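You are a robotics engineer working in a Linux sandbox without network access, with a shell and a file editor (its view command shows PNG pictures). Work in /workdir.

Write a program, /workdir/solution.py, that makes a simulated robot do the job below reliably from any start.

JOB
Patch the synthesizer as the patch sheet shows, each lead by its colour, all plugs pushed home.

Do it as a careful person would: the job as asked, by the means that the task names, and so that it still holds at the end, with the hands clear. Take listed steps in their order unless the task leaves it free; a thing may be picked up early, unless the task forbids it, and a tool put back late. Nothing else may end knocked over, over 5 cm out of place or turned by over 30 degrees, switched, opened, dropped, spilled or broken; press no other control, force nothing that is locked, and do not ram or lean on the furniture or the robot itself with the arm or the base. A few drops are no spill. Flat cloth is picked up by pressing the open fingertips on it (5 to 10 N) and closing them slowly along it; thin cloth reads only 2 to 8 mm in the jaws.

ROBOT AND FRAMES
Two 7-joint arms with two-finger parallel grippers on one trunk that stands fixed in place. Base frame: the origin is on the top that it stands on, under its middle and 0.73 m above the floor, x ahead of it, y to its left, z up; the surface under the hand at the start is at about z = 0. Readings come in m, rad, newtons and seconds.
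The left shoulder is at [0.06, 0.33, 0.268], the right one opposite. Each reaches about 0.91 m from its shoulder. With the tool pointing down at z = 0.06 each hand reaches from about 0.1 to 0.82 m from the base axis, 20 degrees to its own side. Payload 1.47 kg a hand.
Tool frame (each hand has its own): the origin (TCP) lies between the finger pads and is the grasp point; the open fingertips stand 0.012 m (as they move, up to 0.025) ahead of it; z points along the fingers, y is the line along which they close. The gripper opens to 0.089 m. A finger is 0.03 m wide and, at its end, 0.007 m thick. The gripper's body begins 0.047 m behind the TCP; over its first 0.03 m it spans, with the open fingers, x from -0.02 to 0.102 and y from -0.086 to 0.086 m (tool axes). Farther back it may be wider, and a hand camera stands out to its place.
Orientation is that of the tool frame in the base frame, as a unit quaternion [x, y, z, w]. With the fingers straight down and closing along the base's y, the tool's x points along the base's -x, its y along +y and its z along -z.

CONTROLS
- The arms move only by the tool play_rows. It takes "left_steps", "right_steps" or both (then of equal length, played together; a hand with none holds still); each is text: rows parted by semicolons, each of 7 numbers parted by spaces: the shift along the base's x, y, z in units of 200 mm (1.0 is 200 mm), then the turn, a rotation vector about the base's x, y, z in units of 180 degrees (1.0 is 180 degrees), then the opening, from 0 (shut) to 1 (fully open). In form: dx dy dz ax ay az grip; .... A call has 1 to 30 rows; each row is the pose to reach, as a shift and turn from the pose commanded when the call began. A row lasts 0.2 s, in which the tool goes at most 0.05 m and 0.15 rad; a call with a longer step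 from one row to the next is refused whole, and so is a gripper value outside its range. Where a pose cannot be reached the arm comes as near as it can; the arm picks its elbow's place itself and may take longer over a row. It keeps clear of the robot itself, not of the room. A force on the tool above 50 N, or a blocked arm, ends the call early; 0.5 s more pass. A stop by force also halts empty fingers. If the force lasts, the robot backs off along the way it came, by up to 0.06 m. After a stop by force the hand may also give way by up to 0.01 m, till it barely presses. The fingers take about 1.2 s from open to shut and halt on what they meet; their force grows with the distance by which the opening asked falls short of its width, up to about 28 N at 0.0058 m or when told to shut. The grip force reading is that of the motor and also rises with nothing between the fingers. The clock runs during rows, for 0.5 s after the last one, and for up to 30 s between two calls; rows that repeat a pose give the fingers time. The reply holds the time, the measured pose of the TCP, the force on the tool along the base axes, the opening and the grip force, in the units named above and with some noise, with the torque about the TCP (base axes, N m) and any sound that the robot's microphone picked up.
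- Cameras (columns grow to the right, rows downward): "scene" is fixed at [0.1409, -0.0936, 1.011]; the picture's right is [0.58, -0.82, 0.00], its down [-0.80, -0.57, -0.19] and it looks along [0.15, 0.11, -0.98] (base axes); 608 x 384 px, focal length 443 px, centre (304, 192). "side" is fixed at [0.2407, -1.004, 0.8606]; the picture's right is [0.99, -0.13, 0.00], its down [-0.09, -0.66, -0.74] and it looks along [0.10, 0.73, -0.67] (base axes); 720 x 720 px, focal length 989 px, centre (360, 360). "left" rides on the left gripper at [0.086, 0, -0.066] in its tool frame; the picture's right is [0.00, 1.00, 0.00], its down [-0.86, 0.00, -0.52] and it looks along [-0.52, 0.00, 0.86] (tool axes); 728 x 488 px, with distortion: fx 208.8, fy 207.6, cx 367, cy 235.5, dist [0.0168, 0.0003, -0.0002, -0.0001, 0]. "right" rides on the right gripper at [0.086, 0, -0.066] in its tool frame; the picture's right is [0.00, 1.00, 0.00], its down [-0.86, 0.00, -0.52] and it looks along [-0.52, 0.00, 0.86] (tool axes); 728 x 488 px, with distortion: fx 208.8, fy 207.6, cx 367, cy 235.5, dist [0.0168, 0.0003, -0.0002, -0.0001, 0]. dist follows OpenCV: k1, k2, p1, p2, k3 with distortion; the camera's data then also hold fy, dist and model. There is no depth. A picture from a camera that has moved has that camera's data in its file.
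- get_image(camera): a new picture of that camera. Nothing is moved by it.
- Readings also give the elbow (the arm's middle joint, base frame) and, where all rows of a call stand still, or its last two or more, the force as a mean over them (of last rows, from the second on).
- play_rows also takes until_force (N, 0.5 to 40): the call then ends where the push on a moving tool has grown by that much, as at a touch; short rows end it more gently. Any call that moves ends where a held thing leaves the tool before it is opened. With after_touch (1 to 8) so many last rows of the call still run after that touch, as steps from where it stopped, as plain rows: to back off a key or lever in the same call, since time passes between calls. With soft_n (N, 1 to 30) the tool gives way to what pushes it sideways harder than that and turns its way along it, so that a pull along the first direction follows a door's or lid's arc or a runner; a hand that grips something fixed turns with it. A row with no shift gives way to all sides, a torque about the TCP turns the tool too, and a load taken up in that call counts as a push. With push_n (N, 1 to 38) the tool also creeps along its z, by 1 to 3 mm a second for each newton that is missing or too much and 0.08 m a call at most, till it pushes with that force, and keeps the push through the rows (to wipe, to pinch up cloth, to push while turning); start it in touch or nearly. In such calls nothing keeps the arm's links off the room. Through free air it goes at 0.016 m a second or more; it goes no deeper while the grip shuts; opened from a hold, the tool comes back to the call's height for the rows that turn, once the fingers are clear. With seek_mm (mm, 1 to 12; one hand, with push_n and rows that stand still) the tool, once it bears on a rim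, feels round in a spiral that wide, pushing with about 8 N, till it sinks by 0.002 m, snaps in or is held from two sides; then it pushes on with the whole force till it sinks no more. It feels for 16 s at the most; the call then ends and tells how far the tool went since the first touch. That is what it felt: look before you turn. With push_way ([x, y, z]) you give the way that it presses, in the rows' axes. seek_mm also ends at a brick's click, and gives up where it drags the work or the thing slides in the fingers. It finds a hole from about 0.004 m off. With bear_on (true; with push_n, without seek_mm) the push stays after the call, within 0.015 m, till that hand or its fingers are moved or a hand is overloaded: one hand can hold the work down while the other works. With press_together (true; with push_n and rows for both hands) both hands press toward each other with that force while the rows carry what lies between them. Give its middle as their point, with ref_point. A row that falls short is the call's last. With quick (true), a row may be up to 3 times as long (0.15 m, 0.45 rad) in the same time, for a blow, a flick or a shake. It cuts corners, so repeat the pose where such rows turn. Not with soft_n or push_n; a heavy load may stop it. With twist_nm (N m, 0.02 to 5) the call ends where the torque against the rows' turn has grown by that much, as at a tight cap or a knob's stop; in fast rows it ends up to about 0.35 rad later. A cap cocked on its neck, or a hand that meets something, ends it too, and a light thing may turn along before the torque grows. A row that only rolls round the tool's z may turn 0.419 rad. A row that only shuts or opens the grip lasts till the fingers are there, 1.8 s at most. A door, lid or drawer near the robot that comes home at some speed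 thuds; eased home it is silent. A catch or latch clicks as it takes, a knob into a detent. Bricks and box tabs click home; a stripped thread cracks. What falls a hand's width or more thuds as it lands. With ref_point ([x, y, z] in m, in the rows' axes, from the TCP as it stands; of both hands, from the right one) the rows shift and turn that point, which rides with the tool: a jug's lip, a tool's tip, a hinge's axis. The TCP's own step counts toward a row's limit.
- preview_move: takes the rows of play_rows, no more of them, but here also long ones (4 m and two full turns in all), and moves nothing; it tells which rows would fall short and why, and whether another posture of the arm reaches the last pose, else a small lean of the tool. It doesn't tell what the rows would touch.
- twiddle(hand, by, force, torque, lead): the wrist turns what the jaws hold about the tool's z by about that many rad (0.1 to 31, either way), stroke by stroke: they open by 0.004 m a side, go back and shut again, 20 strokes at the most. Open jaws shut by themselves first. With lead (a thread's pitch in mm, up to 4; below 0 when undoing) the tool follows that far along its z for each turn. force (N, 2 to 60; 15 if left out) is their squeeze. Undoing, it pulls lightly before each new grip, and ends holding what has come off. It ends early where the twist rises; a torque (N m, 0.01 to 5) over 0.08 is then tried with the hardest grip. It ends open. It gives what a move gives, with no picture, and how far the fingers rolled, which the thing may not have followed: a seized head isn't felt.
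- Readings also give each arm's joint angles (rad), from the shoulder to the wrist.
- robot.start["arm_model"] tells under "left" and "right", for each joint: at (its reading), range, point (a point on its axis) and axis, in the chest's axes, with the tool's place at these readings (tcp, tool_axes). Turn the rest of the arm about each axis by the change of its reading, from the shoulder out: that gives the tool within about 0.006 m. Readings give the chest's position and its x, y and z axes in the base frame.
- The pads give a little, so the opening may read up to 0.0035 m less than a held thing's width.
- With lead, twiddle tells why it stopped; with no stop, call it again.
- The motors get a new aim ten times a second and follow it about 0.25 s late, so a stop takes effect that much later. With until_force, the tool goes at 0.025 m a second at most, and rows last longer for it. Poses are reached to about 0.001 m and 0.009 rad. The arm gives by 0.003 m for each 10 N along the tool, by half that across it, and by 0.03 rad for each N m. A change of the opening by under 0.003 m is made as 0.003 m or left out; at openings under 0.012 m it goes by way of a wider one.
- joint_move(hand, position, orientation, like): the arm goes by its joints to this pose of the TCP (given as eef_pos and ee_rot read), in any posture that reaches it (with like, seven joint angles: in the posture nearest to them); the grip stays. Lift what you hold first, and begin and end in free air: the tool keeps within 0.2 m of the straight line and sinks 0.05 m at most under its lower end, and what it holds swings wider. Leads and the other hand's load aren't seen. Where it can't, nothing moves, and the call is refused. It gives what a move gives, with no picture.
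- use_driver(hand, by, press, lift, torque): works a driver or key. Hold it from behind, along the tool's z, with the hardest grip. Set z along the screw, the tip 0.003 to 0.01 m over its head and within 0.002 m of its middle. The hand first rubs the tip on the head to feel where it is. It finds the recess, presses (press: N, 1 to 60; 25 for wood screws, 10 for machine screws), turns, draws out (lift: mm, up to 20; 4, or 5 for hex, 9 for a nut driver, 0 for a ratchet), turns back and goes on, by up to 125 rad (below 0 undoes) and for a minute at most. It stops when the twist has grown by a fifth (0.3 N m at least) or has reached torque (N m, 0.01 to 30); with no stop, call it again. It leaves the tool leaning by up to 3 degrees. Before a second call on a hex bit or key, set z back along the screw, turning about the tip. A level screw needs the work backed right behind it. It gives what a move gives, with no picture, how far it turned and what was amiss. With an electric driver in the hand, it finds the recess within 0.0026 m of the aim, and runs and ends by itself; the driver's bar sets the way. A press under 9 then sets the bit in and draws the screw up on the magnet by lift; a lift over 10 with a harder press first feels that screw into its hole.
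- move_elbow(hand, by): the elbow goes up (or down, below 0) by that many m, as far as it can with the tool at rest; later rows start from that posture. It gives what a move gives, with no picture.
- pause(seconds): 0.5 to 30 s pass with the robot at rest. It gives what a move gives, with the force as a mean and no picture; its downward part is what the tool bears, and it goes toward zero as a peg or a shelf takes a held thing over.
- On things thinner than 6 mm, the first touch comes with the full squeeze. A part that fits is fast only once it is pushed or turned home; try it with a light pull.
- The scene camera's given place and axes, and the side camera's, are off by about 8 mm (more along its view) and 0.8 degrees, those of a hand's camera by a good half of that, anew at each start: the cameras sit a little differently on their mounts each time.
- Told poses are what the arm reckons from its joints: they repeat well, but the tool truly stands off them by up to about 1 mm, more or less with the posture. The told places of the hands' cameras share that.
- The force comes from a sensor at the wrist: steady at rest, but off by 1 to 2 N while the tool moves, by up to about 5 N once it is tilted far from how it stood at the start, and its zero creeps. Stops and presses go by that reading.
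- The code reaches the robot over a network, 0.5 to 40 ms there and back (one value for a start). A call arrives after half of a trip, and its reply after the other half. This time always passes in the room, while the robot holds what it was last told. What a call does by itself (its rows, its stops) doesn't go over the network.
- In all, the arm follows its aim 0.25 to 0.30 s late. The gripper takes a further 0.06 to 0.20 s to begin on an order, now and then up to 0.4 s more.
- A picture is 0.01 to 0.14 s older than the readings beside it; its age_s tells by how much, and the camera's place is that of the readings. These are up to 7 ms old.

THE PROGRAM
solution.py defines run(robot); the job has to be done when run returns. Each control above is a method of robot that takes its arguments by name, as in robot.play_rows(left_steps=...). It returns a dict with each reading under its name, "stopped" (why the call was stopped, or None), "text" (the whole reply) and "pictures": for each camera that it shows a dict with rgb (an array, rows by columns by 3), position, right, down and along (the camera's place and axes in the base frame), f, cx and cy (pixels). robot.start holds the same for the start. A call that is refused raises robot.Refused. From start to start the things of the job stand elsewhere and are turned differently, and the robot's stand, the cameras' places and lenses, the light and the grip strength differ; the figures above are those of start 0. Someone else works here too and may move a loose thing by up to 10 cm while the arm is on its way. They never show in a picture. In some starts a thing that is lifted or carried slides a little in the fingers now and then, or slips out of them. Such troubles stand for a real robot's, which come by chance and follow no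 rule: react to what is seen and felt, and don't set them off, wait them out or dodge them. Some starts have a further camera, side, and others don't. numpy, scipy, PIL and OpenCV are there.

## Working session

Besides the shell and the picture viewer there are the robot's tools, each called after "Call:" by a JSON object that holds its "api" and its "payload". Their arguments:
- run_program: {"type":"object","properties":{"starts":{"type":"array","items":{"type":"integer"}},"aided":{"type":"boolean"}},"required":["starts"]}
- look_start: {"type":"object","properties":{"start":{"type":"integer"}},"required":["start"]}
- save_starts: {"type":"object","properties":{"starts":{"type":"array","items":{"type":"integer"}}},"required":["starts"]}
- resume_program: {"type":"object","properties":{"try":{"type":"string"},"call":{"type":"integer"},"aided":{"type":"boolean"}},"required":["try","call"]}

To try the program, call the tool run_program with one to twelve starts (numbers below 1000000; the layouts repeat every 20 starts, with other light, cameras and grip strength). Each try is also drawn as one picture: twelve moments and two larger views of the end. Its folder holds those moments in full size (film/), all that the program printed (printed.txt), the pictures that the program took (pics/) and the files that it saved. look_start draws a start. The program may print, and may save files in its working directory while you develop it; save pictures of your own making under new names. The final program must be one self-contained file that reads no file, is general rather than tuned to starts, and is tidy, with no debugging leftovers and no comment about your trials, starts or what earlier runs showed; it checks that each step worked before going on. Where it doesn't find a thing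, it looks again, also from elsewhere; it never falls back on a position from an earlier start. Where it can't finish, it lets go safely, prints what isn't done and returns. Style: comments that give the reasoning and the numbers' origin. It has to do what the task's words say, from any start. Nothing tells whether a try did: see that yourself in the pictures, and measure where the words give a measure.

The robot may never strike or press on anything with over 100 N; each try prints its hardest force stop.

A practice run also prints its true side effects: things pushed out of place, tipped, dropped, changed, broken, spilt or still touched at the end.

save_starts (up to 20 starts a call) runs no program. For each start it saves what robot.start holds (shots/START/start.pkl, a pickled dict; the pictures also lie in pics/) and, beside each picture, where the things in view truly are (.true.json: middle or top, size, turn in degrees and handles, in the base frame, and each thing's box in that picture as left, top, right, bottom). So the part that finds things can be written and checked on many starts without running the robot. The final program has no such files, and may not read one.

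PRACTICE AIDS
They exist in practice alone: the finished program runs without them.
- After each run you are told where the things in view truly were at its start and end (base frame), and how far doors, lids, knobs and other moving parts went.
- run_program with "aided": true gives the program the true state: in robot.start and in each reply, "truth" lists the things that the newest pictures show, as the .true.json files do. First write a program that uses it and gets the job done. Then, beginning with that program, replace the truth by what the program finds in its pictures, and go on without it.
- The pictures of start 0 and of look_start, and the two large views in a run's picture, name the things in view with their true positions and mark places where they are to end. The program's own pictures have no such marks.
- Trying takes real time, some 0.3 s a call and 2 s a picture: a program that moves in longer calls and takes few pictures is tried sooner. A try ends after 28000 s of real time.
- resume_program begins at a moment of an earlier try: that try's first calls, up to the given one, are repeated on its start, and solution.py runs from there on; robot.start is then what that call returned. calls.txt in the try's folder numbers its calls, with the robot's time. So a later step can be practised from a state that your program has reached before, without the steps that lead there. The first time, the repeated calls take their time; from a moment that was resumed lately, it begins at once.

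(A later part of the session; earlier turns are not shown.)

```bash
cd /workdir && sed -n 330,700p src/d_job.py
```

```text
                    self.scene.loose[colour] = plugs[:2]
                    self.last_seen[colour] = plugs[0].centre
            hand.park()

    def find_loose(self, colour):
        """Look for a lead's loose plugs where they last were, then all round the synthesizer."""
        scene = self.scene
        spots = [to_world(scene.synth, spot) for spot in
                 ((-0.05, 0.25, 0.016), (-0.05, -0.25, 0.016), (-0.16, 0, 0.016), (0, 0, 0.075),
                  (0.14, 0.15, 0.016), (0.14, -0.15, 0.016))]
        if colour in self.last_seen:
            first = self.last_seen[colour]
            spots = [first] + sorted(spots, key=lambda spot: np.linalg.norm(spot - first))
        for spot in spots:
            hand = self.hand_for(spot)
            try:
                hand.other.park()
                views = self.look_round(hand, spot, 3)
            except Trouble as trouble:
                print(f"Looking for the {colour} lead: {trouble}.")
                continue
            for other in self.patch:
                missing = 2 - list(scene.seated.values()).count(other)
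                near = [plug for plug in scene.loose.get(other, ())
                        if np.linalg.norm(plug.centre - spot) < 0.2]
                if missing and (near or other == colour):
                    plugs = find_plugs(views, other, scene.synth, self.may_be_loose)[:missing]
                    scene.loose[other] = [self.settled(plug) for plug in plugs]
                    if plugs:
                        self.last_seen[other] = plugs[0].centre
            if scene.loose.get(colour):
                return scene.loose[colour]
        raise Trouble(f"no loose {colour} plug is to be seen")

    def settled(self, plug):
        """A plug that is seen lying flat, within the error of seeing, is taken to do so."""
        height = self.scene.ground(plug.centre[None])[0] + BARREL_RADIUS
        if abs(plug.centre[2] - height) < 0.002 and abs(plug.axis[2]) < 0.07:
            return Plug(np.append(plug.centre[:2], height), unit(plug.axis * (1, 1, 0)))
        return plug

    # ---- handling a plug

    def choose_grip(self, plugs, kinds):
        grips = [grip for plug in plugs for grip in find_grips(self.hand_for(plug.centre), plug, kinds)]
        return next((grip for grip in sorted(grips, key=lambda grip: grip.cost)[:12]
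                     if plan_descent(grip) is not None), None)

    def choose_direct(self, plugs, jacks):
        """The best grip and jack for taking one of a lead's plugs straight there, or None."""
        plans = []
        for plug in plugs:
            tried = []
            for grip in find_grips(self.hand_for(plug.centre), plug, LEANING):
                # Of the many like grips, try a few that differ in the wrist's turn or in their lean.
                kind = (grip.joints[6] > 0, round(grip.held.axis[0], 1))
                if kind not in tried and len(tried) < 3 and plan_descent(grip) is not None:
                    tried.append(kind)
                    for jack in jacks:
                        cost = plan_carry(grip.hand, grip.tool, grip.joints, grip.held, jack, 0, plug)[0]
                        # The lead's other plug should not be dragged toward the case.
                        drag = max(np.linalg.norm(other.centre - self.scene.jack(jack))
                                   if other is not plug else 0 for other in plugs)
                        inner = np.linalg.norm(plug.centre - self.scene.synth.at)
                        plans.append((grip.cost + cost + 30 * max(drag - 0.3, 0) + 60 * inner, grip, jack))
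        cost, grip, jack = min(plans, key=lambda plan: plan[0], default=(np.inf, None, None))
        return (grip, jack) if np.isfinite(cost) else None

    def take(self, grip, colour):
        """Come down over a plug, make sure of it from close by, and close on it."""
        hand, scene, path = grip.hand, self.scene, plan_descent(grip)
        if abs(hand.width - grip.opening) > 0.003:
            hand.grip(grip.opening)
        hand.travel(path[0])
        hand.follow(path[1:])
        plug, matches = fit_plug([hand.look()], colour, scene.synth, grip.plug)
        if (not is_plug(matches, 1) or np.linalg.norm(plug.centre - grip.plug.centre) > 0.006
                or angle_between(plug.axis, grip.plug.axis) > 10):
            raise Trouble(f"the {colour} plug is not where it was")
        before, now = frame_of(grip.plug), frame_of(plug)
        tool = Pose(to_world(now, to_frame(before, grip.tool.at)),
                    now.axes @ before.axes.T @ grip.tool.axes)
        hand.slide(raised(tool, 0.014))
        # Feel for the ground, which the fingertips are to clear by a millimetre.
        if hand.slide(raised(tool, -0.0035), 0.002, touch=3):
            hand.slide(raised(hand.pose, 0.0008))
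        if hand.pose.at[2] > tool.at[2] + 0.003:
            raise Trouble("something lies under the fingers")
        hand.grip(0)
        on_pin = (to_world(tool, 0.02 * Z) - plug.centre) @ plug.axis > COLLAR + 0.005
        if abs(hand.width - 2 * (PIN_RADIUS if on_pin else BARREL_RADIUS)) > 0.003:
            raise Trouble(f"the fingers did not close on the {colour} plug")
        hand.held = in_tool(hand.pose, plug)
        scene.loose[colour] = [other for other in scene.loose[colour] if other is not grip.plug]

    def draw_out(self, hand, colour):
        """Lay the held plug down 5 cm away, where it has the most room."""
        scene, plug = self.scene, in_world(hand.pose, hand.held)
        shifts = np.array([0.05 * turn(Z, bearing) @ X for bearing in range(0, 360, 15)])
        points = plug_points(plug, TAIL, COLLAR) + shifts[:, None] + 0.04 * Z
        apart = np.linalg.norm(points[:, :, None] - scene.plug_obstacles(), axis=-1)
        room = box_distance(to_frame(scene.synth, points), CASE).min(axis=1)
        shift = shifts[np.minimum(room, apart.min(axis=(1, 2), initial=1)).argmax()]
        goal = Pose(hand.pose.at + shift, hand.pose.axes)
        self.last_seen[colour] = plug.centre + shift
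        hand.slide(raised(hand.pose, 0.01))
        hand.glide(raised(goal, 0.01))
        hand.slide(raised(goal, -0.01), 0.002, touch=3)
        hand.held = None
        hand.grip(0.023)
        hand.rise()

    def tether(self, colour):
        return next((jack for jack, own in self.scene.seated.items() if own == colour), None)

    def regrip(self, hand, colour):
        """While the other hand holds the pin like a vice, swing the fingers in line with the plug."""
        vice, tether = hand.other, self.tether(colour)
        other_end = self.scene.jack(tether) + 0.05 * Z if tether else self.last_seen[colour]
        vice.grip(0.04)
        hand.rise()
        for holding, helping, choice in plan_meetings(hand, other_end):
            path = hand.way_to(holding)
            if path is not None:
                break
        else:
            raise Trouble("the hands find no place to meet")
        hand.follow(path)
        path = vice.way_to(helping)
        if path is None:
            raise Trouble("the other hand cannot come to the plug")
        vice.follow(path)
        self.probe(colour, True)
        on_pin = compose(hand.pose, vice_poses(hand.held)[choice])
        vice.glide(backed(on_pin, 0.03))
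        if vice.slide(on_pin, 0.005, touch=6):
            raise Trouble("something is in the other hand's way")
        vice.grip(0)
        if not 0.004 < vice.width < 0.017:
            raise Trouble("the other hand did not get the pin")
        plug = in_world(vice.pose, in_tool(vice.pose, in_world(hand.pose, hand.held)))
        self.probe(colour, True)
        along, pivot = compose(hand.pose, along_plug(in_tool(hand.pose, plug))), hand.held.centre
        hand.held = None
        hand.grip(0.026)
        hand.glide(along, pivot)
        hand.slide(along)
        self.probe(colour, True)
        hand.grip(0)
        if abs(hand.width - 2 * BARREL_RADIUS) > 0.003:
            raise Trouble("the fingers did not close on the barrel again")
        hand.held = in_tool(hand.pose, plug)
        vice.grip(0.03)
        vice.glide(backed(vice.pose, 0.07))
        vice.park()
        self.probe(colour, True)

    def insert(self, hand, colour, jack, floor):
        scene, place = self.scene, self.scene.jack(jack)
        _, path, yaw = plan_carry(hand, hand.pose, hand.joints, hand.held, jack, floor)
        if path is None:
            raise Trouble("the arm cannot carry the plug to its jack")
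        hand.follow(path)
        hand.slide(upright(hand.held, place + 0.004 * Z, yaw), 0.004, touch=4)
        self.probe(colour, True)
        hand.play([np.zeros(6)] * 5, push_n=16, seek_mm=5, push_way=[0, 0, -1])
        self.probe(colour, True)
        snapped = "snap" in self.reading["text"]
        plug = in_world(hand.pose, hand.held)
        if plug.centre[2] - TIP > PANEL_Z - 0.008:
            raise Trouble("the plug does not find its jack")
        hand.held = None
        scene.seated[jack] = colour
        hand.grip(0.026)
        if not snapped:
            self.push_home(hand, jack, yaw)
        self.probe(colour, True)
        hand.rise()

    def probe(self, colour, look=False):
        pass

    def push_home(self, hand, jack, yaw):
        """Push a standing plug by its shoulder, with the fingers half closed on either side."""
        home = Pose(self.scene.jack(jack) + (COLLAR - SHOULDER + 0.025) * Z, turn(Z, yaw) @ DOWN)
        hand.glide(raised(home, 0.022), 0.025 * Z)
        hand.slide(raised(home, 0.022))
        hand.grip(0.0105)
        hand.play([np.zeros(6)] * 20, push_n=30, soft_n=3)
        hand.grip(0.026)

    def let_go(self, hand, colour):
        """After trouble: lay down what the hand holds and take it up out of the way."""
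        raise RuntimeError("stop")

    def plug_in(self, colour):
        """Put one of a lead's loose plugs into one of its empty jacks."""
        jacks = [jack for jack in self.patch[colour] if jack not in self.scene.seated]
        plugs = self.find_loose(colour)
        for hand in self.hands:
            hand.park()
        direct = self.choose_direct(plugs, jacks) if len(jacks) == 2 else None
        if direct:
            grip, jack = direct
            self.take(grip, colour)
            self.insert(grip.hand, colour, jack, 0)
            return
        grip = self.choose_grip(plugs, LEANING + STEEP)
        if grip:
            self.take(grip, colour)
            self.regrip(grip.hand, colour)
            jack = min(jacks, key=lambda jack: np.linalg.norm(self.scene.jack(jack) - grip.plug.centre))
            self.insert(grip.hand, colour, jack, OVER_CORDS)
            return
        grip = self.choose_grip(plugs, BY_PIN)
        if not grip:
            raise Trouble("its plug lies where no grip has room")
        self.take(grip, colour)
        self.draw_out(grip.hand, colour)

    def patch_lead(self, colour):
        for _ in range(6):
            if all(jack in self.scene.seated for jack in self.patch[colour]):
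                return
            try:
                self.plug_in(colour)
            except Trouble as trouble:
                print(f"The {colour} lead: {trouble}.")
                for hand in self.hands:
                    if hand.held is not None:
                        self.let_go(hand, colour)
                    if hand.width < 0.018:
                        hand.grip(0.028)
                    hand.rise()

    def do(self):
        self.find_synth()
        self.calibrate()
        self.find_patch()
        self.survey()
        self.patch_all()

    def patch_all(self):
        scene = self.scene
        # The leads that lie far out go first, while there is still a low way over the panel.
        order = sorted(self.patch, key=lambda colour: (
            -round(np.linalg.norm(self.last_seen.get(colour, scene.synth.at) - scene.synth.at) / 0.28 - 0.5),
            self.last_seen.get(colour, scene.synth.at)[1]))
        for colour in order:
            self.patch_lead(colour)
        for hand in self.hands:
            hand.park()


def run(robot):
    Job(robot).do()
```

```bash
cd /workdir && cat src/b_see.py; cat lg; cat dev/rv.py; ls runs
```

```text
# ---------------------------------------------------------------------------------- seeing

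class Camera:
    """What has been learnt about a hand's camera."""

    def __init__(self):
        self.mount = np.zeros(6)  # shift and turn (rad) from its told place, in its own axes
        self.gains = np.ones(3)   # white balance


class View:
    """A hand camera's picture, with the geometry that is needed to measure in it."""

    def __init__(self, picture, camera, grippers):
        """grippers: the pose and the opening of each hand, which may hide things."""
        self.picture, self.camera, self.grippers = picture, camera, grippers
        self.rgb = picture["rgb"].astype(np.float32)
        self.grey = self.rgb.mean(axis=2)
        self.height, self.width = self.grey.shape
        self.focal = np.array([picture["f"], picture["fy"]])
        self.middle = np.array([picture["cx"], picture["cy"]])
        self.masks = {}
        self.place(camera.mount)
        self.covered = self.gripper_mask()

    def place(self, mount):
        told = np.column_stack([self.picture[k] for k in ("right", "down", "along")])
        self.at = self.picture["position"] + told @ mount[:3]
        self.axes = told @ Rotation.from_rotvec(mount[3:]).as_matrix()

    def project(self, points):
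        """Pixel and depth of each point."""
        local = to_frame(self, points)
        depth = local[..., 2]
        x, y = (np.clip(local[..., i] / np.maximum(depth, 1e-3), -8, 8) for i in (0, 1))
        k1, k2, p1, p2, k3 = self.picture["dist"]
        r2 = x * x + y * y
        radial = 1 + r2 * (k1 + r2 * (k2 + r2 * k3))
        bent = np.stack([x * radial + 2 * p1 * x * y + p2 * (r2 + 2 * x * x),
                         y * radial + 2 * p2 * x * y + p1 * (r2 + 2 * y * y)], axis=-1)
        return self.middle + self.focal * bent, depth

    def rays(self, pixels):
        scaled = ((np.asarray(pixels) - self.middle) / self.focal).reshape(-1, 1, 2)
        flat = cv2.undistortPoints(scaled, np.eye(3), np.asarray(self.picture["dist"]))[:, 0]
        return unit(np.column_stack([flat, np.ones(len(flat))])) @ self.axes.T

    def lookup(self, image, points, outside=0):
        """The image's value at the pixel nearest to each point."""
        pixels, depth = self.project(points)
        u, v = np.moveaxis(np.rint(pixels).astype(int), -1, 0)
        inside = (depth > 0.02) & (u >= 0) & (u < self.width) & (v >= 0) & (v < self.height)
        values = image[np.where(inside, v, 0), np.where(inside, u, 0)]
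        return np.where(inside if image.ndim == 2 else inside[..., None], values, outside)

    def rectify(self, image, frame, xs, ys, z):
        """The image as it falls on a level plane: rows along the frame's x, columns along y."""
        grid = np.stack(np.broadcast_arrays(xs[:, None], ys[None], z), axis=-1)
        pixels = self.project(to_world(frame, grid))[0].astype(np.float32)
        return cv2.remap(image, pixels[..., 0], pixels[..., 1], cv2.INTER_LINEAR)

    def gripper_mask(self):
        mask = np.zeros(self.grey.shape, np.uint8)
        mask[450:] = 1  # the camera's own gripper body fills the last rows
        for pose, opening in self.grippers:
            for box in gripper_boxes(opening):
                pixels, depth = self.project(to_world(pose, box_corners(box)))
                if depth.min() > 0.03:
                    cv2.fillConvexPoly(mask, cv2.convexHull(np.rint(pixels).astype(np.int32)), 1)
        return cv2.dilate(mask, np.ones((5, 5), np.uint8)) > 0

    def shows(self, points):
        return ~self.lookup(self.covered, points, True)

    def mask(self, colour):
        """How much of each pixel has a lead's colour, from 0 to 1."""
        if colour not in self.masks:
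            rgb = cv2.GaussianBlur(self.rgb * self.camera.gains.astype(np.float32), (0, 0), 0.6)
            hue, saturation, value = cv2.split(cv2.cvtColor(rgb, cv2.COLOR_RGB2HSV))
            saturation *= value / (value + 6)  # grain alone gives dark pixels a colour
            for name, (own, tolerance, least) in COLOURS.items():
                off = np.abs((hue - own + 180) % 360 - 180)
                self.masks[name] = (np.clip((tolerance - off) / 6 + 0.5, 0, 1)
                                    * np.clip((saturation - least) / 0.2 + 0.5, 0, 1))
        return self.masks[colour]


def balance_white(view, synth):
    """The board is a neutral grey, and the median passes over what lies on it."""
    spots = np.array([(x, y, BOARD_Z) for x in np.arange(-0.145, 0.15, 0.005)
                      for y in np.arange(-0.35, 0.35, 0.005) if x < -0.125 or abs(y) > 0.24])
    spots = to_world(synth, spots)
    spots = spots[view.shows(spots)]
    if len(spots) < 100:
        raise Trouble("too little of the board is in view")
    grey = np.median(view.lookup(view.rgb, spots), axis=0)
    view.camera.gains = grey.mean() / grey


def ring_scores(image, step):
    """Normalised correlation of a rectified picture with a jack's ring."""
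    reach = int(0.0115 / step)
    r = np.hypot(*np.mgrid[-reach:reach + 1, -reach:reach + 1]) * step
    window = (r < 0.0115).astype(np.float32)
    window /= window.sum()
    ring = np.clip(np.minimum(r - RING[0], RING[1] - r) / 0.001 + 0.5, 0, 1)
    ring -= np.sum(ring * window)
    ring /= np.sqrt(np.sum(ring ** 2 * window))
    spread = cv2.filter2D(image ** 2, -1, window) - cv2.filter2D(image, -1, window) ** 2
    # The floor under the spread keeps the grain on a plain surface from scoring.
    return cv2.filter2D(image, -1, ring * window) / np.sqrt(np.maximum(spread, 0) + 9)


def find_panel(view, jacks):
    """Search the whole picture for these jacks' rings: the mean score, and the frame."""
    step = 0.0015
    xs, ys = np.arange(0.0, 0.7, step), np.arange(-0.5, 0.5, step)
    flat = view.rectify(view.grey, Pose(np.zeros(3), np.eye(3)), xs, ys, PANEL_Z)
    # The blur and widening allow for a camera that is not yet calibrated.
    scores = cv2.dilate(np.maximum(ring_scores(flat, step), 0), np.ones((3, 3), np.uint8))
    scores = cv2.GaussianBlur(scores, (0, 0), 0.7)
    best = (0.0, None)
    for yaw in np.arange(-45, 46, 1.5):
        axes = turn(Z, yaw)
        shifts = [np.rint((axes @ JACKS[jack])[:2] / step).astype(int) for jack in jacks]
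        total = sum(np.roll(scores, -shift, axis=(0, 1)) for shift in shifts) / len(jacks)
        i, j = np.unravel_index(total.argmax(), total.shape)
        if total[i, j] > best[0]:
            best = (total[i, j], Pose(np.array([xs[i], ys[j], 0.0]), axes))
    return best


def find_rings(view, synth, jacks, reach):
    """The pixels at the middle of those jacks' rings that show clearly near their places."""
    step, found = 0.0005, {}
    border = int(0.012 / step)
    span = np.arange(-reach - border * step, reach + border * step, step)
    for jack in jacks:
        x, y, z = JACKS[jack]
        rim = [(x + dx, y + dy, z) for dx in (-0.008, 0.008) for dy in (-0.008, 0.008)]
        if not view.shows(to_world(synth, rim)).all():
            continue
        scores = ring_scores(view.rectify(view.grey, synth, x + span, y + span, z), step)
        inner = scores[border:-border, border:-border]
        i, j = np.unravel_index(inner.argmax(), inner.shape)
        if inner[i, j] > 0.72 and 0 < i < len(inner) - 1 and 0 < j < len(inner) - 1:
            fine = [0.5 * (a - c) / (a - 2 * b + c)
                    for a, b, c in (inner[i - 1:i + 2, j], inner[i, j - 1:j + 2])]
            dx, dy = span[[i + border, j + border]] + step * np.array(fine)
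            found[jack] = view.project(to_world(synth, (x + dx, y + dy, z)))[0]
    return found


def fit_panel(sightings, synth, cameras=()):
    """Fit the synthesizer's frame, and these cameras' mounts, to (view, rings) pairs."""
    # The cameras sit about 4 mm and half a degree off their told places.
    expected = np.array([0.004] * 3 + [0.008] * 3)

    def apply(values):
        for camera, mount in zip(cameras, values[3:].reshape(-1, 6)):
            camera.mount = mount * expected
        for view, _ in sightings:
            if view.camera in cameras:
                view.place(view.camera.mount)
        return Pose(synth.at + 0.001 * np.array([*values[:2], 0]), turn(Z, values[2]) @ synth.axes)

    def misses(values):
        frame = apply(values)
        pixels = [view.project(to_world(frame, [JACKS[jack] for jack in rings]))[0]
                  - list(rings.values()) for view, rings in sightings if rings]
        return np.concatenate([np.concatenate(pixels).ravel() / 0.5, values[3:]])

    first = np.concatenate([np.zeros(3)] + [camera.mount / expected for camera in cameras])
    fit = least_squares(misses, first, loss="soft_l1")
    return apply(fit.x), 0.5 * np.median(np.abs(fit.fun))


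def anchor(view, synth, rings, near):
    """Shift a view so that the rings next to a point fall where they are seen.

    This cancels the millimetre by which an arm's told pose is off in that posture.
    """
    places = to_world(synth, [JACKS[jack] for jack in rings])
    rays = view.rays(list(rings.values()))
    weights = 1 / (1 + (np.linalg.norm(places - near, axis=1) / 0.06) ** 2)
    across = (np.eye(3) - rays[:, :, None] * rays[:, None, :]) * weights[:, None, None]
    view.at = view.at + np.linalg.solve(across.sum(axis=0) + 0.05 * np.eye(3),
                                        np.einsum("nij,nj->i", across, places - view.at))


def sheet_points(across, up):
    """Points on the paper in the sheet's frame, which lies at the middle of its lower edge."""
    across, up = np.broadcast_arrays(across, up)
    lean = np.radians(SHEET_LEAN)
    return np.stack([up * np.cos(lean), across, up * np.sin(lean)], axis=-1)


def read_sheet(view):
    """The sheet's frame and, for each colour, the two jacks that the sheet draws in it."""
    across = np.array([(2.5 - column) * SHEET_PITCH for _, column in JACKS])
    up = np.array([SHEET_ROWS[row] for row, _ in JACKS])
    rgb = view.rgb * view.camera.gains.astype(np.float32)
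    darkest = cv2.GaussianBlur(rgb.min(axis=2), (0, 0), 1.2)
    ink = 1 - darkest / (cv2.dilate(darkest, np.ones((25, 25), np.uint8)) + 1)
    ink[view.covered] = 0

    def inked(places, axes, dy, dup):
        return view.lookup(ink, places[:, None] + sheet_points(across + dy, up + dup) @ axes.T)

    def search(middle, yaws, reach, step):
        """Every jack is drawn as a dot with bare paper beside it, below the header strip."""
        span = np.arange(-reach, reach + step / 2, step)
        places = middle + np.array(list(itertools.product(span, span, [0])))
        best = (-np.inf, None, None)
        for yaw in yaws:
            axes = turn(Z, yaw)
            dots = sum(inked(places, axes, dy, dup) for dy, dup in
                       ((0.004, 0), (-0.004, 0), (0, 0.004), (0, -0.004))) / 4
            paper = sum(inked(places, axes, dy, dup) for dy, dup in
                        ((0.017, 0), (-0.017, 0), (0.006, -0.014), (-0.006, -0.014))) / 4
            header = inked(places, axes, 0.026, SHEET_HEADER - up)
            scores = np.minimum(dots - paper, 0.5).mean(axis=1) + 0.2 * header.mean(axis=1)
            if scores.max() > best[0]:
                best = (scores.max(), places[scores.argmax()], yaw)
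        return best[1:]

    ahead = view.at + view.axes[:, 2] * (0.15 - view.at[2]) / view.axes[2, 2]
    place, yaw = search(np.array([ahead[0] - 0.08, ahead[1], 0]), range(-24, 25, 4), 0.16, 0.005)
    place, yaw = search(place, yaw + np.arange(-3, 4), 0.008, 0.001)
    sheet = Pose(place, turn(Z, yaw))

    disc = np.array([(dy, dup) for dy in np.linspace(-0.006, 0.006, 7)
                     for dup in np.linspace(-0.005, 0.005, 7)])
    spots = to_world(sheet, sheet_points(across[:, None] + disc[:, 0], up[:, None] + disc[:, 1]))
    if not view.shows(spots).all():
        raise Trouble("part of the sheet is hidden")
    patch = {}
    for colour in COLOURS:
        filled = view.lookup(view.mask(colour), spots).mean(axis=1)
        patch[colour] = [jack for jack, share in zip(JACKS, filled) if share > 0.55]
        if sorted(row for row, _ in patch[colour]) != ["IN", "OUT"]:
            raise Trouble(f"the sheet's {colour} lead is not clear")
    return sheet, patch


def plug_outline(eye, rays, centres, axes):
    """For each plug and ray: how far the ray passes outside the plug's coloured part, and
    where along the plug it passes."""
    offsets = centres - eye
    cos = axes @ rays.T
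    sin = np.sqrt(np.maximum(1 - cos ** 2, 1e-4))
    across = np.abs(np.cross(axes, offsets) @ rays.T) / sin
    along = (cos * (offsets @ rays.T) - np.sum(offsets * axes, axis=1)[:, None]) / sin ** 2

    def cylinder(start, end, radius):
        cap = np.sqrt(np.maximum(radius ** 2 - across ** 2, 0)) * np.abs(cos)
        return np.maximum(across - radius, np.maximum(start - along, along - end) * sin - cap)

    sleeve = np.interp(along, (TAIL, SHOULDER), (0.0028, 0.0043))
    coloured = np.minimum(cylinder(SHOULDER, -SHOULDER, BARREL_RADIUS),
                          cylinder(TAIL - 0.004, SHOULDER, sleeve))
    metal = np.minimum(cylinder(-SHOULDER, COLLAR, 0.006), cylinder(COLLAR, TIP, PIN_RADIUS))
    return np.where(cos < 0, np.maximum(coloured, -metal), coloured), along


def behind_case(synth, eye, points):
    """Whether the synthesizer stands between the eye and each point."""
    start = to_frame(synth, eye)
    way = to_frame(synth, points) - start
    case = np.array(CASE) + [[-0.003, -0.003, 0], [0.003, 0.003, 0.005]]  # with cheeks and doubt
    ends = (case[:, None] - start) / np.where(way == 0, 1e-9, way)
    enter, leave = ends.min(axis=0).max(axis=-1), ends.max(axis=0).min(axis=-1)
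    return (enter < leave) & (enter < 1) & (leave > 0)


class Evidence:
    """The pixels of one view round a point, to compare with the outline of a plug."""

    def __init__(self, view, colour, synth, centre):
        self.eye = view.at
        self.range = np.linalg.norm(centre - view.at)
        pixels = view.project(centre + box_corners(((-0.03,) * 3, (0.03,) * 3)))[0]
        low = np.maximum(pixels.min(axis=0).astype(int), 0)
        high = np.minimum(pixels.max(axis=0).astype(int), (view.width, view.height))
        stride = 2 if self.range < 0.14 else 1
        u, v = (a.ravel() for a in np.meshgrid(*map(np.arange, low, high, (stride, stride))))
        self.pixel = self.range / view.focal[0]
        self.rays = view.rays(np.column_stack([u, v])) if len(u) else np.zeros((0, 3))
        self.seen = view.mask(colour)[v, u]
        # Where something else may be in front, the lack of colour tells nothing.
        others = sum(view.mask(other)[v, u] for other in COLOURS if other != colour)
        self.hidden = (view.covered[v, u] | (others > 0.3)
                       | behind_case(synth, view.at, view.at + self.rays * (self.range - 0.01)))
        self.keep(np.linalg.norm(np.cross(self.rays, centre - view.at), axis=1) < 0.038)

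    def keep(self, chosen):
        self.rays, self.seen, self.hidden = self.rays[chosen], self.seen[chosen], self.hidden[chosen]

    def outline(self, plug):
        return (a[0] for a in plug_outline(self.eye, self.rays, plug.centre[None], plug.axis[None]))

    def misses(self, outside, blur):
        """The colour that the outline predicts, less the colour seen."""
        miss = 0.5 - 0.5 * np.tanh(outside / blur) - self.seen
        return np.where(self.hidden, np.minimum(miss, 0), miss)

    def match(self, plug):
        """The share of the plug in plain view, and how well the colour fills just that outline."""
        outside, along = self.outline(plug)
        inside = outside < -0.6 * self.pixel
        border = (outside > self.pixel) & (outside < self.pixel + 0.004) & (along > TAIL)
        plain = inside & (~self.hidden | (self.seen > 0.5))
        if plain.sum() < 8 or not border.any():
            return 0.0, 0.0
        return plain.sum() / inside.sum(), self.seen[plain].mean() - self.seen[border].mean()


def fit_plug(views, colour, synth, plug):
    """Refine a plug's pose on its outline in the views. Gives the pose and each view's match."""
    first = plug
    # One view cannot tell depth, so there the plug keeps its height and its slope.
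    stiffness = np.array([1, 1, 1 if len(views) > 1 else 400])
    for blur in (0.0022, 0.0):
        evidence = [Evidence(view, colour, synth, plug.centre) for view in views]
        for item in evidence:
            outside, along = item.outline(plug)
            item.keep((outside < 0.005 + 2 * blur) & (along > TAIL))
        base, sideways = plug, np.linalg.svd(plug.axis[None])[2][1:]

        def moved(values):
            return Plug(base.centre + 0.001 * values[:3],
                        unit(base.axis + 0.05 * values[3:5] @ sideways))

        def misses(values):
            trial = moved(values)
            # A threshold makes an outline a little too wide or narrow: one value for each view.
            parts = [item.misses(next(item.outline(trial)) + 0.5 * item.pixel * bias,
                                 max(blur, item.pixel)) for item, bias in zip(evidence, values[5:])]
            return np.concatenate(parts + [0.3 * values[5:],
                                           25 * stiffness * (trial.centre - first.centre),
                                           0.7 * stiffness * (trial.axis - first.axis)])

        plug = moved(least_squares(misses, np.zeros(5 + len(views)), loss="soft_l1", f_scale=0.3,
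                                   ftol=1e-4, max_nfev=25).x)
    return plug, np.array([Evidence(view, colour, synth, plug.centre).match(plug) for view in views])


def is_plug(matches, views_needed=2):
    """Whether enough views show the plug plainly, and none that could see it speaks against it."""
    plain = matches[matches[:, 0] > 0.35, 1]
    return len(plain) >= views_needed and plain.min() > 0.42 and plain.mean() > 0.58


def guess_plug(views, colour, synth, point):
    """The pose near a point whose outline best fills the colour, from all directions."""
    count = np.arange(160)
    z, spin = 1 - (count + 0.5) / 80, count * np.pi * (3 - np.sqrt(5))  # an even spiral
    ways = np.column_stack([np.sqrt(1 - z * z) * np.cos(spin), np.sqrt(1 - z * z) * np.sin(spin), z])
    axes = np.tile(ways, (5, 1))
    centres = point + axes * np.repeat(np.linspace(-0.010, 0.010, 5), len(ways))[:, None]
    costs = np.zeros(len(axes))
    for view in views:
        item = Evidence(view, colour, synth, point)
        item.keep(slice(None, None, len(item.rays) // 700 + 1))
        if len(item.rays):
            outside = plug_outline(item.eye, item.rays, centres, axes)[0]
            costs += np.mean(item.misses(outside, 0.002) ** 2, axis=1)
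    return Plug(centres[costs.argmin()], axes[costs.argmin()])


def find_plugs(views, colour, synth, wanted):
    """The plugs of a colour that two or more views agree on, at the places that wanted allows."""
    # A barrel is three times as thick as its cord: it lies where every view shows thick colour.
    thickness = []
    for view in views:
        solid = cv2.morphologyEx((view.mask(colour) > 0.5).astype(np.uint8), cv2.MORPH_CLOSE,
                                 np.ones((3, 3), np.uint8))
        thickness.append(cv2.distanceTransform(solid, cv2.DIST_L2, 5))
    candidates = []
    for view, thick in zip(views, thickness):
        smooth = cv2.GaussianBlur(thick, (0, 0), 1.5)
        v, u = np.nonzero((smooth == cv2.dilate(smooth, np.ones((11, 11), np.uint8))) & (thick > 2.5))
        for ray in view.rays(np.column_stack([u, v])) if len(u) else ():
            points = view.at + ray * np.arange(0.08, 0.6, 0.002)[:, None]
            points = points[wanted(points)]
            radii = np.array([other.lookup(image, points) * other.project(points)[1] / other.focal[0]
                              for other, image in zip(views, thickness)])
            score = np.sort(np.where(radii < 0.013, np.minimum(radii, BARREL_RADIUS), 0), axis=0)
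            if len(points) and score[-2].max() > 0.004:
                best = (score[-2] + 0.5 * score.sum(axis=0)).argmax()
                candidates.append((score[-2, best], points[best]))
    found, tried = [], []
    for _, point in sorted(candidates, key=lambda candidate: -candidate[0]):
        if len(tried) == 10 or any(np.linalg.norm(point - other) < 0.012 for other in tried):
            continue
        tried.append(point)
        plug, matches = fit_plug(views, colour, synth, guess_plug(views, colour, synth, point))
        if is_plug(matches) and wanted(plug.centre[None])[0]:
            found.append((np.sum(matches[:, 0] * matches[:, 1]), plug))
    plugs = []
    for _, plug in sorted(found, key=lambda entry: -entry[0]):
        # Lines of sight to two different plugs also cross: a blob can serve only one plug.
        sights = [(view.at, view.at + unit(plug.centre - view.at)) for view in views]
        if not any(segment_distance(plug_points(other, SHOULDER, COLLAR), *sight).min() < 0.006
                   for other in plugs for sight in sights):
            plugs.append(plug)
    return plugs


#!/bin/bash
# lg RUN : condensed log
grep -v -E "^\[ *[0-9]+\]     (joint|play_|view)" /workdir/runs/$1*/log.txt | grep -v -E "fit_plug" | cut -c1-${2:-230}
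import pickle,json,time,sys,glob,os
exec(open('/workdir/dev/clean.py').read())
np.set_printoptions(precision=4,suppress=True,linewidth=200)
class Run:
    def __init__(s,name):
        s.dir=glob.glob(f'/workdir/runs/{name}*')[0]; s.V=pickle.load(open(s.dir+'/views.pkl','rb'))
    def view(s,i):
        d=s.V[i]; cam=Camera(); cam.mount=d['mount']; cam.gains=d['gains']
        pic={**d['picture'],'rgb':cv2.imdecode(d['picture']['rgb'],1)}
        v=View(pic,cam,[(Pose(*p),w) for p,w in d['grippers']]); v.synth=d['synth'] and Pose(*d['synth']); v.seated=d['seated']; v.index=i; v.hand=d['hand']; return v
def crop(v,centre,half=0.06,size=480,plugs=(),colour=None,gain=1.4,cover=False):
    uv,d=v.project(centre); r=half*208/d; k=size/(2*r)
    u,w=np.meshgrid(uv[0]+(np.arange(size)-size/2)/k,uv[1]+(np.arange(size)-size/2)/k); u=u.astype(np.float32); w=w.astype(np.float32)
    src=v.rgb*gain if colour is None else np.dstack([v.mask(colour)*255]*2+[v.covered*120.]).astype(np.float32)
    im=np.clip(cv2.remap(src,u,w,cv2.INTER_CUBIC),0,255).astype(np.uint8)
    rays=v.rays(np.c_[u.ravel(),w.ravel()].astype(float))
    for p,c in zip(plugs,((255,0,255),(0,255,255),(255,255,255))):
        o=plug_outline(v.at,rays,p.centre[None],p.axis[None])[0].reshape(size,size)
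        cs,_=cv2.findContours((o<0).astype(np.uint8),cv2.RETR_LIST,cv2.CHAIN_APPROX_NONE); cv2.drawContours(im,cs,-1,c,1)
        t=(v.project(p.centre+TIP*p.axis)[0]-uv)*k+size/2; cv2.circle(im,tuple(int(a) for a in t),3,c,1)
    return im
def show(ims,n=3,name='z'):
    ims=list(ims)
    while len(ims)%n: ims.append(ims[0]*0)
    cv2.imwrite(f'/workdir/mine/{name}.png',np.vstack([np.hstack(ims[i:i+n]) for i in range(0,len(ims),n)])[...,::-1])
def full(r,idx,n=2,gain=1.2,name='z',scale=1):
    ims=[]
    for i in idx:
        im=np.clip(r.view(i).rgb*gain,0,255).astype(np.uint8)
        if scale!=1: im=cv2.resize(im,None,fx=scale,fy=scale,interpolation=cv2.INTER_AREA)
        cv2.putText(im,str(i),(5,20),0,0.6,(255,255,0),2); ims.append(im)
    show(ims,n,name)
002_start0
003_start0
004_start0
005_start0
007_start0
008_start0
009_start0
```

Call:
{"api": "run_program", "payload": {"starts": [0], "aided": true}}

```text
start 0: the program ran to its end; ended at 502 s after 382 calls; force stops 0; side effects: modular green a is still touched; modular green is still touched; picture: runs/010_start0/film.png
truly, at the start (base frame, m): yellow synthesizer lead middle [0.414, -0.238, 0.013]; yellow synthesizer plug middle [0.274, -0.216, 0.017], turned -90.0 degrees; yellow synthesizer plug middle [0.274, -0.26, 0.017], turned -90.0 degrees; green synthesizer lead middle [0.414, 0.287, 0.013]; green synthesizer plug middle [0.273, 0.309, 0.017], turned -90.0 degrees; green synthesizer plug middle [0.273, 0.265, 0.017], turned -90.0 degrees; red synthesizer lead middle [0.414, -0.333, 0.013]; red synthesizer plug middle [0.274, -0.311, 0.017], turned -90.0 degrees; red synthesizer plug middle [0.274, -0.355, 0.017], turned -90.0 degrees; blue synthesizer lead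 middle [0.414, 0.192, 0.013]; blue synthesizer plug middle [0.273, 0.214, 0.017], turned -90.0 degrees; blue synthesizer plug middle [0.273, 0.17, 0.017], turned -90.0 degrees; desktop synthesizer middle [0.37, -0.023, 0.045], turned -90.0 degrees; synthesizer kit board middle [0.37, -0.023, 0.005], turned -90.0 degrees; patch sheet middle [0.65, -0.045, 0.133], turned -91.0 degrees
truly, at the end (base frame, m): yellow synthesizer lead middle [0.414, -0.238, 0.013]; yellow synthesizer plug middle [0.274, -0.216, 0.017], turned -90.0 degrees; yellow synthesizer plug middle [0.274, -0.26, 0.017], turned -90.0 degrees; green synthesizer lead middle [0.26, -0.048, 0.241]; green synthesizer plug middle [0.368, -0.025, 0.273], turned -92.0 degrees; green synthesizer plug middle [0.311, -0.046, 0.076], turned -105.0 degrees; red synthesizer lead middle [0.447, -0.001, 0.103]; red synthesizer plug middle [0.366, -0.047, 0.076], turned -98.0 degrees; red synthesizer plug middle [0.353, 0.105, 0.075], turned -106.0 degrees; blue synthesizer lead middle [0.414, 0.191, 0.013]; blue synthesizer plug middle [0.273, 0.207, 0.017], turned -89.0 degrees; blue synthesizer plug middle [0.273, 0.17, 0.017], turned -90.0 degrees; desktop synthesizer middle [0.372, -0.022, 0.045], turned -91.0 degrees; synthesizer kit board middle [0.37, -0.023, 0.005], turned -90.0 degrees; patch sheet middle [0.65, -0.045, 0.133], turned -91.0 degrees
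Reading the sheet: the sheet's yellow lead is not clear.
Reading the sheet: the sheet's red lead is not clear.
Reading the sheet: the sheet's red lead is not clear.
The green lead: something lies under the fingers.
The green lead: something lies under the fingers.
The green lead: something lies under the fingers.
The green lead: the arm cannot carry the plug to its jack.
", line 1644, in run
    try: (_resumed if robot.start['clock'] > 1 else _run)(robot)
         ~~~~~~~~~~~~~~~~~~~~~~~~~~~~~~~~~~~~~~~~~~~~~~~~^^^^^^^
  File "solution.py", line 1561, in run
    Job(robot).do()
    ~~~~~~~~~~~~~^^
  File "solution.py", line 1546, in do
    self.patch_all()
    ~~~~~~~~~~~~~~^^
  File "solution.py", line 1555, in patch_all
    self.patch_lead(colour)
    ~~~~~~~~~~~~~~~^^^^^^^^
  File "solution.py", line 1536, in patch_lead
    self.let_go(hand, colour)
    ~~~~~~~~~~~^^^^^^^^^^^^^^
  File "solution.py", line 1602, in g
    try: r = f(*a, **k)
             ~^^^^^^^^^
  File "solution.py", line 1499, in let_go
    raise RuntimeError("stop")
RuntimeError: stop
```

```bash
cd /workdir && ./lg 010 260
```

```text
[   1] calibrate
[  14]   <- calibrate 12.9s (array([ 0.3705, -0.0231,  0.    ]), np.float64(0.0038036522661499777), [(array([ 0.0008,  0.0031, -0.0043,  0.0005, -0.0016,  0.0044]), array([0.8853, 1.0292, 1.1126], dtype=float32)), (array([-0.004 , -0.0011,  0.0096, -0.003 ,  0
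[  14] find_patch
[  16] PRINT Reading the sheet: the sheet's yellow lead is not clear.
[  18] PRINT Reading the sheet: the sheet's red lead is not clear.
[  20] PRINT Reading the sheet: the sheet's red lead is not clear.
[  22]   <- find_patch 8.0s (array([ 0.5577, -0.0443,  0.    ]), {'red': [('OUT', 3), ('IN', 0)], 'yellow': [('OUT', 1), ('IN', 5)], 'green': [('OUT', 5), ('IN', 3)], 'blue': [('OUT', 0), ('IN', 2)]})
[  22] survey
[  40]   <- survey 17.6s {'red': ['c[ 0.276  -0.3119  0.0147] ax[-1.     0.003  0.006]', 'c[ 0.2761 -0.356   0.0145] ax[-1.    -0.    -0.005]'], 'yellow': ['c[ 0.2758 -0.2165  0.0148] ax[-1.     0.002  0.011]', 'c[ 0.2759 -0.2606  0.0148] ax[-1.     0.001  0.0
[  40] SNAP 0 clock 68.4
[  40] plug_in red
[  40] find_loose red
[  50]   <- find_loose 10.6s ['c[ 0.276  -0.3554  0.0165] ax[-1.    -0.002  0.   ]', 'c[ 0.2759 -0.3118  0.0165] ax[-1.    -0.003 -0.   ]']
[  51]      TRUTH [('r', [0.274, -0.311, 0.017], -90.0, 90), ('r', [0.274, -0.355, 0.017], -90.0, 90)]
[  51] choose_direct
[  71]   <- choose_direct 20.2s ('right c[ 0.2759 -0.3118  0.0165] ax[-1.    -0.003 -0.   ] open 0.030 cost 1.09 held [-0.0103 -0.      0.0211] [0.5  0.   0.87] q [-0.55  0.62  0.6   2.15 -0.2   1.54 -2.86]', ('OUT', 3))
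[  71] take red
[  82]   <- take 10.3s c[ 0.2748 -0.3113  0.0165] ax[-1.    -0.004 -0.   ]
[  82]      TRUTH [('r', [0.274, -0.311, 0.017], -90.0, 90), ('r', [0.274, -0.355, 0.017], -90.0, 90)]
[  82] insert red ('OUT', 3)
[  93]   probe c[ 0.3645 -0.0489  0.1105] ax[-0.003  0.002 -1.   ] [('r', [0.364, -0.049, 0.109], -99.0, 1), ('r', [0.317, -0.311, 0.017], -29.0, 82)]
[  98]   probe c[ 0.3653 -0.0478  0.0875] ax[ 0.029 -0.008 -1.   ] [('r', [0.365, -0.048, 0.086], -99.0, 0), ('r', [0.317, -0.311, 0.017], -29.0, 82)]
[  99] push_home ('OUT', 3)
[ 111]   probe [('r', [0.365, -0.048, 0.076], -98.0, 0), ('r', [0.317, -0.31, 0.017], -32.0, 82)]
[ 112]      TRUTH [('r', [0.365, -0.048, 0.076], -98.0, 0), ('r', [0.317, -0.31, 0.017], -32.0, 82)]
[ 112] SNAP 1 clock 152.6
[ 112] plug_in red
[ 112] find_loose red
[ 121]   <- find_loose 9.0s ['c[ 0.3187 -0.3096  0.0178] ax[-0.601 -0.786 -0.145]']
[ 121]      TRUTH [('r', [0.365, -0.048, 0.076], -98.0, 0), ('r', [0.317, -0.31, 0.017], -32.0, 82)]
[ 124] choose_grip
[ 125]   <- choose_grip 0.2s right c[ 0.3187 -0.3096  0.0178] ax[-0.601 -0.786 -0.145] open 0.030 cost 0.54 held [-0.0048 -0.      0.0203] [0.91 0.   0.42] q [ 0.19 -0.08 -0.    2.74 -0.21  0.76  2.57]
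[ 125] take red
[ 133]   <- take 8.1s c[ 0.3179 -0.3107  0.0178] ax[-0.607 -0.782 -0.146]
[ 133]      TRUTH [('r', [0.365, -0.048, 0.076], -98.0, 0), ('r', [0.318, -0.31, 0.017], -33.0, 82)]
[ 133] regrip red
[ 147]   probe c[ 0.352  -0.1004  0.2357] ax[-0.879  0.337 -0.338] [('r', [0.365, -0.048, 0.076], -98.0, 0), ('r', [0.352, -0.1, 0.235], -53.0, 71)]
[ 151]   probe c[ 0.3517 -0.1007  0.2363] ax[-0.88   0.337 -0.335] [('r', [0.365, -0.048, 0.076], -98.0, 0), ('r', [0.352, -0.1, 0.236], -53.0, 71)]
[ 158]   probe [('r', [0.365, -0.048, 0.076], -98.0, 0), ('r', [0.351, -0.101, 0.236], -53.0, 70)]
[ 177]   probe c[ 0.3522 -0.1002  0.2355] ax[-0.881  0.34  -0.329] [('r', [0.365, -0.048, 0.076], -98.0, 0), ('r', [0.351, -0.1, 0.236], -53.0, 71)]
[ 177] insert red ('IN', 0)
[ 186]   probe c[0.3085 0.1011 0.1097] ax[-0.006 -0.005 -1.   ] [('r', [0.365, -0.048, 0.076], -98.0, 0), ('r', [0.308, 0.1, 0.109], 19.0, 1)]
[ 192]   probe c[0.3103 0.1038 0.0864] ax[ 0.005  0.004 -1.   ] [('r', [0.365, -0.048, 0.076], -98.0, 0), ('r', [0.309, 0.102, 0.086], 19.0, 1)]
[ 193] push_home ('IN', 0)
[ 205]   probe [('r', [0.365, -0.048, 0.076], -98.0, 0), ('r', [0.309, 0.102, 0.076], 22.0, 0)]
[ 206]      TRUTH [('r', [0.366, -0.046, 0.076], -98.0, 0), ('r', [0.313, 0.14, 0.08], -121.0, 66)]
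[ 206] SNAP 2 clock 264.6
[ 206] plug_in green
[ 206] find_loose green
[ 219]   <- find_loose 12.8s ['c[0.2758 0.2646 0.0165] ax[-1.    -0.007 -0.   ]', 'c[0.2758 0.3084 0.0165] ax[-1.    -0.008 -0.   ]']
[ 219]      TRUTH [('g', [0.273, 0.309, 0.017], -90.0, 90), ('g', [0.273, 0.265, 0.017], -90.0, 90)]
[ 220] choose_direct
[ 248]   <- choose_direct 28.1s ('left c[0.2758 0.2646 0.0165] ax[-1.    -0.007 -0.   ] open 0.030 cost 1.60 held [-0.0094 -0.      0.0244] [0.64 0.   0.77] q [-0.12  0.39  0.3   2.28  0.01  1.35 -2.9 ]', ('IN', 3))
[ 248] take green
[ 259]   <- take 11.1s c[0.2752 0.2651 0.0165] ax[-1.    -0.007  0.   ]
[ 259]      TRUTH [('g', [0.273, 0.309, 0.017], -90.0, 90), ('g', [0.273, 0.265, 0.017], -90.0, 90)]
[ 259] insert green ('IN', 3)
[ 271]   probe c[ 0.3096 -0.0489  0.1107] ax[-0.001  0.002 -1.   ] [('g', [0.282, 0.253, 0.018], -153.0, 81), ('g', [0.31, -0.049, 0.109], -104.0, 1)]
[ 278]   probe c[ 0.3122 -0.0464  0.0873] ax[ 0.127  0.003 -0.992] [('g', [0.281, 0.253, 0.018], -153.0, 80), ('g', [0.311, -0.046, 0.086], -105.0, 1)]
[ 278] push_home ('IN', 3)
[ 290]   probe [('g', [0.283, 0.249, 0.019], -152.0, 78), ('g', [0.311, -0.046, 0.076], -105.0, 0)]
[ 291]      TRUTH [('g', [0.336, 0.164, 0.044], -109.0, 32), ('g', [0.312, -0.046, 0.076], -105.0, 1)]
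[ 291] SNAP 3 clock 353.5
[ 291] plug_in green
[ 291] find_loose green
[ 297]   <- find_loose 6.4s ['c[0.5487 0.1909 0.0117] ax[ 0.88   0.375 -0.292]']
[ 298]      TRUTH [('g', [0.551, 0.192, 0.011], -69.0, 77), ('g', [0.311, -0.046, 0.076], -105.0, 1)]
[ 298] choose_grip
[ 298]   <- choose_grip 0.2s left c[0.5487 0.1909 0.0117] ax[ 0.88   0.375 -0.292] open 0.030 cost 0.54 held [ 0.0055 -0.      0.0178] [1. 0. 0.] q [ 0.17  0.5  -0.    1.96  0.4   0.88  0.31]
[ 298] take green
[ 302]   <- take TROUBLE something lies under the fingers [('y', [0.274, -0.216, 0.017], -90.0, 90), ('y', [0.274, -0.26, 0.017], -90.0, 90), ('g', [0.551, 0.192, 0.011], -69.0, 77), ('g', [0.311, -0.046, 0.076], -105.0, 1), ('r', [0.366, -0.047, 0.076], -98.0
[ 302]   <- plug_in TROUBLE something lies under the fingers 
[ 302] PRINT The green lead: something lies under the fingers.
[ 303] SNAP 4 clock 380.4
[ 303] plug_in green
[ 303] find_loose green
[ 309]   <- find_loose 5.7s ['c[0.5493 0.1904 0.0121] ax[ 0.884  0.412 -0.221]']
[ 309]      TRUTH [('g', [0.551, 0.192, 0.011], -69.0, 77), ('g', [0.311, -0.046, 0.076], -105.0, 1)]
[ 309] choose_grip
[ 309]   <- choose_grip 0.2s left c[0.5493 0.1904 0.0121] ax[ 0.884  0.412 -0.221] open 0.030 cost 0.42 held [ 0.0049 -0.      0.017 ] [ 1. -0.  0.] q [ 0.24  0.51 -0.    1.93  0.18  0.89  0.41]
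[ 309] take green
[ 313]   <- take TROUBLE something lies under the fingers [('y', [0.274, -0.216, 0.017], -90.0, 90), ('y', [0.274, -0.26, 0.017], -90.0, 90), ('g', [0.551, 0.192, 0.011], -69.0, 77), ('g', [0.311, -0.046, 0.076], -105.0, 1), ('r', [0.366, -0.047, 0.076], -98.0
[ 313]   <- plug_in TROUBLE something lies under the fingers 
[ 313] PRINT The green lead: something lies under the fingers.
[ 314] SNAP 5 clock 408.8
[ 314] plug_in green
[ 314] find_loose green
[ 319]   <- find_loose 5.4s ['c[0.5494 0.1904 0.0119] ax[ 0.884  0.41  -0.226]']
[ 319]      TRUTH [('g', [0.551, 0.192, 0.011], -69.0, 77), ('g', [0.311, -0.046, 0.076], -105.0, 1)]
[ 320] choose_grip
[ 320]   <- choose_grip 0.2s left c[0.5494 0.1904 0.0119] ax[ 0.884  0.41  -0.226] open 0.030 cost 0.45 held [ 0.0049 -0.      0.0171] [ 1. -0.  0.] q [ 0.24  0.51 -0.    1.92  0.18  0.89  0.4 ]
[ 320] take green
[ 324]   <- take TROUBLE something lies under the fingers [('y', [0.274, -0.216, 0.017], -90.0, 90), ('y', [0.274, -0.26, 0.017], -90.0, 90), ('g', [0.551, 0.192, 0.011], -69.0, 77), ('g', [0.311, -0.046, 0.076], -105.0, 1), ('r', [0.366, -0.047, 0.076], -98.0
[ 324]   <- plug_in TROUBLE something lies under the fingers 
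[ 324] PRINT The green lead: something lies under the fingers.
[ 325] SNAP 6 clock 438.2
[ 325] plug_in green
[ 325] find_loose green
[ 330]   <- find_loose 5.5s ['c[0.5489 0.1905 0.0122] ax[ 0.884  0.414 -0.219]']
[ 330]      TRUTH [('g', [0.551, 0.192, 0.011], -69.0, 77), ('g', [0.311, -0.046, 0.076], -105.0, 1)]
[ 331] choose_grip
[ 331]   <- choose_grip 0.2s left c[0.5489 0.1905 0.0122] ax[ 0.884  0.414 -0.219] open 0.030 cost 0.32 held [ 0.0048 -0.      0.017 ] [ 1. -0.  0.] q [ 0.24  0.51 -0.    1.93  0.18  0.88  0.41]
[ 331] take green
[ 335]   <- take 4.6s c[0.5499 0.1885 0.0123] ax[ 0.931  0.292 -0.217]
[ 335]      TRUTH [('g', [0.552, 0.189, 0.011], -76.0, 77), ('g', [0.311, -0.046, 0.076], -105.0, 1)]
[ 335] regrip green
[ 342]   probe c[ 0.3665 -0.0235  0.275 ] ax[ 0.695 -0.123 -0.708] [('g', [0.368, -0.024, 0.273], -92.0, 45), ('g', [0.311, -0.046, 0.076], -105.0, 0)]
[ 344]   probe c[ 0.3667 -0.0236  0.2752] ax[ 0.697 -0.121 -0.707] [('g', [0.368, -0.024, 0.273], -92.0, 45), ('g', [0.311, -0.046, 0.076], -105.0, 0)]
[ 349]   probe [('g', [0.368, -0.024, 0.273], -92.0, 45), ('g', [0.311, -0.046, 0.076], -105.0, 0)]
[ 357]   probe c[ 0.3666 -0.0242  0.2753] ax[ 0.696 -0.121 -0.708] [('g', [0.368, -0.025, 0.273], -92.0, 45), ('g', [0.311, -0.046, 0.076], -105.0, 0)]
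[ 357] insert green ('OUT', 5)
[ 358]   <- insert TROUBLE the arm cannot carry the plug to its jack [('y', [0.274, -0.216, 0.017], -90.0, 90), ('y', [0.274, -0.26, 0.017], -90.0, 90), ('g', [0.368, -0.025, 0.273], -92.0, 45), ('g', [0.311, -0.046, 0.076], -105.0, 0), ('r', [0.366, -0.047, 0
[ 358]   <- plug_in TROUBLE the arm cannot carry the plug to its jack 
[ 358] PRINT The green lead: the arm cannot carry the plug to its jack.
[ 358] let_go green
[ 358] Traceback (most recent call last):
  File "solution.py", line 1531, in patch_lead
    self.plug_in(colour)
    ~~~~~~~~~~~~^^^^^^^^
  File "solution.py", line 1633, in _snap
    return _plug_in(self, colour)
  File "solution.py", line 1602, in g
    try: r = f(*a, **k)
             ~^^^^^^^^^
  File "solution.py", line 1518, in plug_in
    self.insert(grip.hand, colour, jack, OVER_CORDS)
    ~~~~~~~~~~~^^^^^^^^^^^^^^^^^^^^^^^^^^^^^^^^^^^^^
  File "solution.py", line 1602, in g
    try: r = f(*a, **k)
             ~^^^^^^^^^
  File "solution.py", line 1467, in insert
    raise Trouble("the arm cannot carry the plug to its jack")
<run_path>.Trouble: the arm cannot carry the plug to its jack

During handling of the above exception, another exception occurred:

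Traceback (most recent call last):
  File "solution.py", line 1644, in run
    try: (_resumed if robot.start['clock'] > 1 else _run)(robot)
         ~~~~~~~~~~~~~~~~~~~~~~~~~~~~~~~~~~~~~~~~~~~~~~~~^^^^^^^
  File "solution.py", line 1561, in run
    Job(robot).do()
    ~~~~~~~~~~~~~^^
  File "solution.py", line 1546, in do
    self.patch_all()
    ~~~~~~~~~~~~~~^^
  File "solution.py", line 1555, in patch_all
    self.patch_lead(colour)
    ~~~~~~~~~~~~~~~^^^^^^^^
  File "solution.py", line 1536, in patch_lead
    self.let_go(hand, colour)
    ~~~~~~~~~~~^^^^^^^^^^^^^^
  File "solution.py", line 1602, in g
    try: r = f(*a, **k)
             ~^^^^^^^^^
  File "solution.py", line 1499, in let_go
    raise RuntimeError("stop")
RuntimeError: stop

[ 358] END
```

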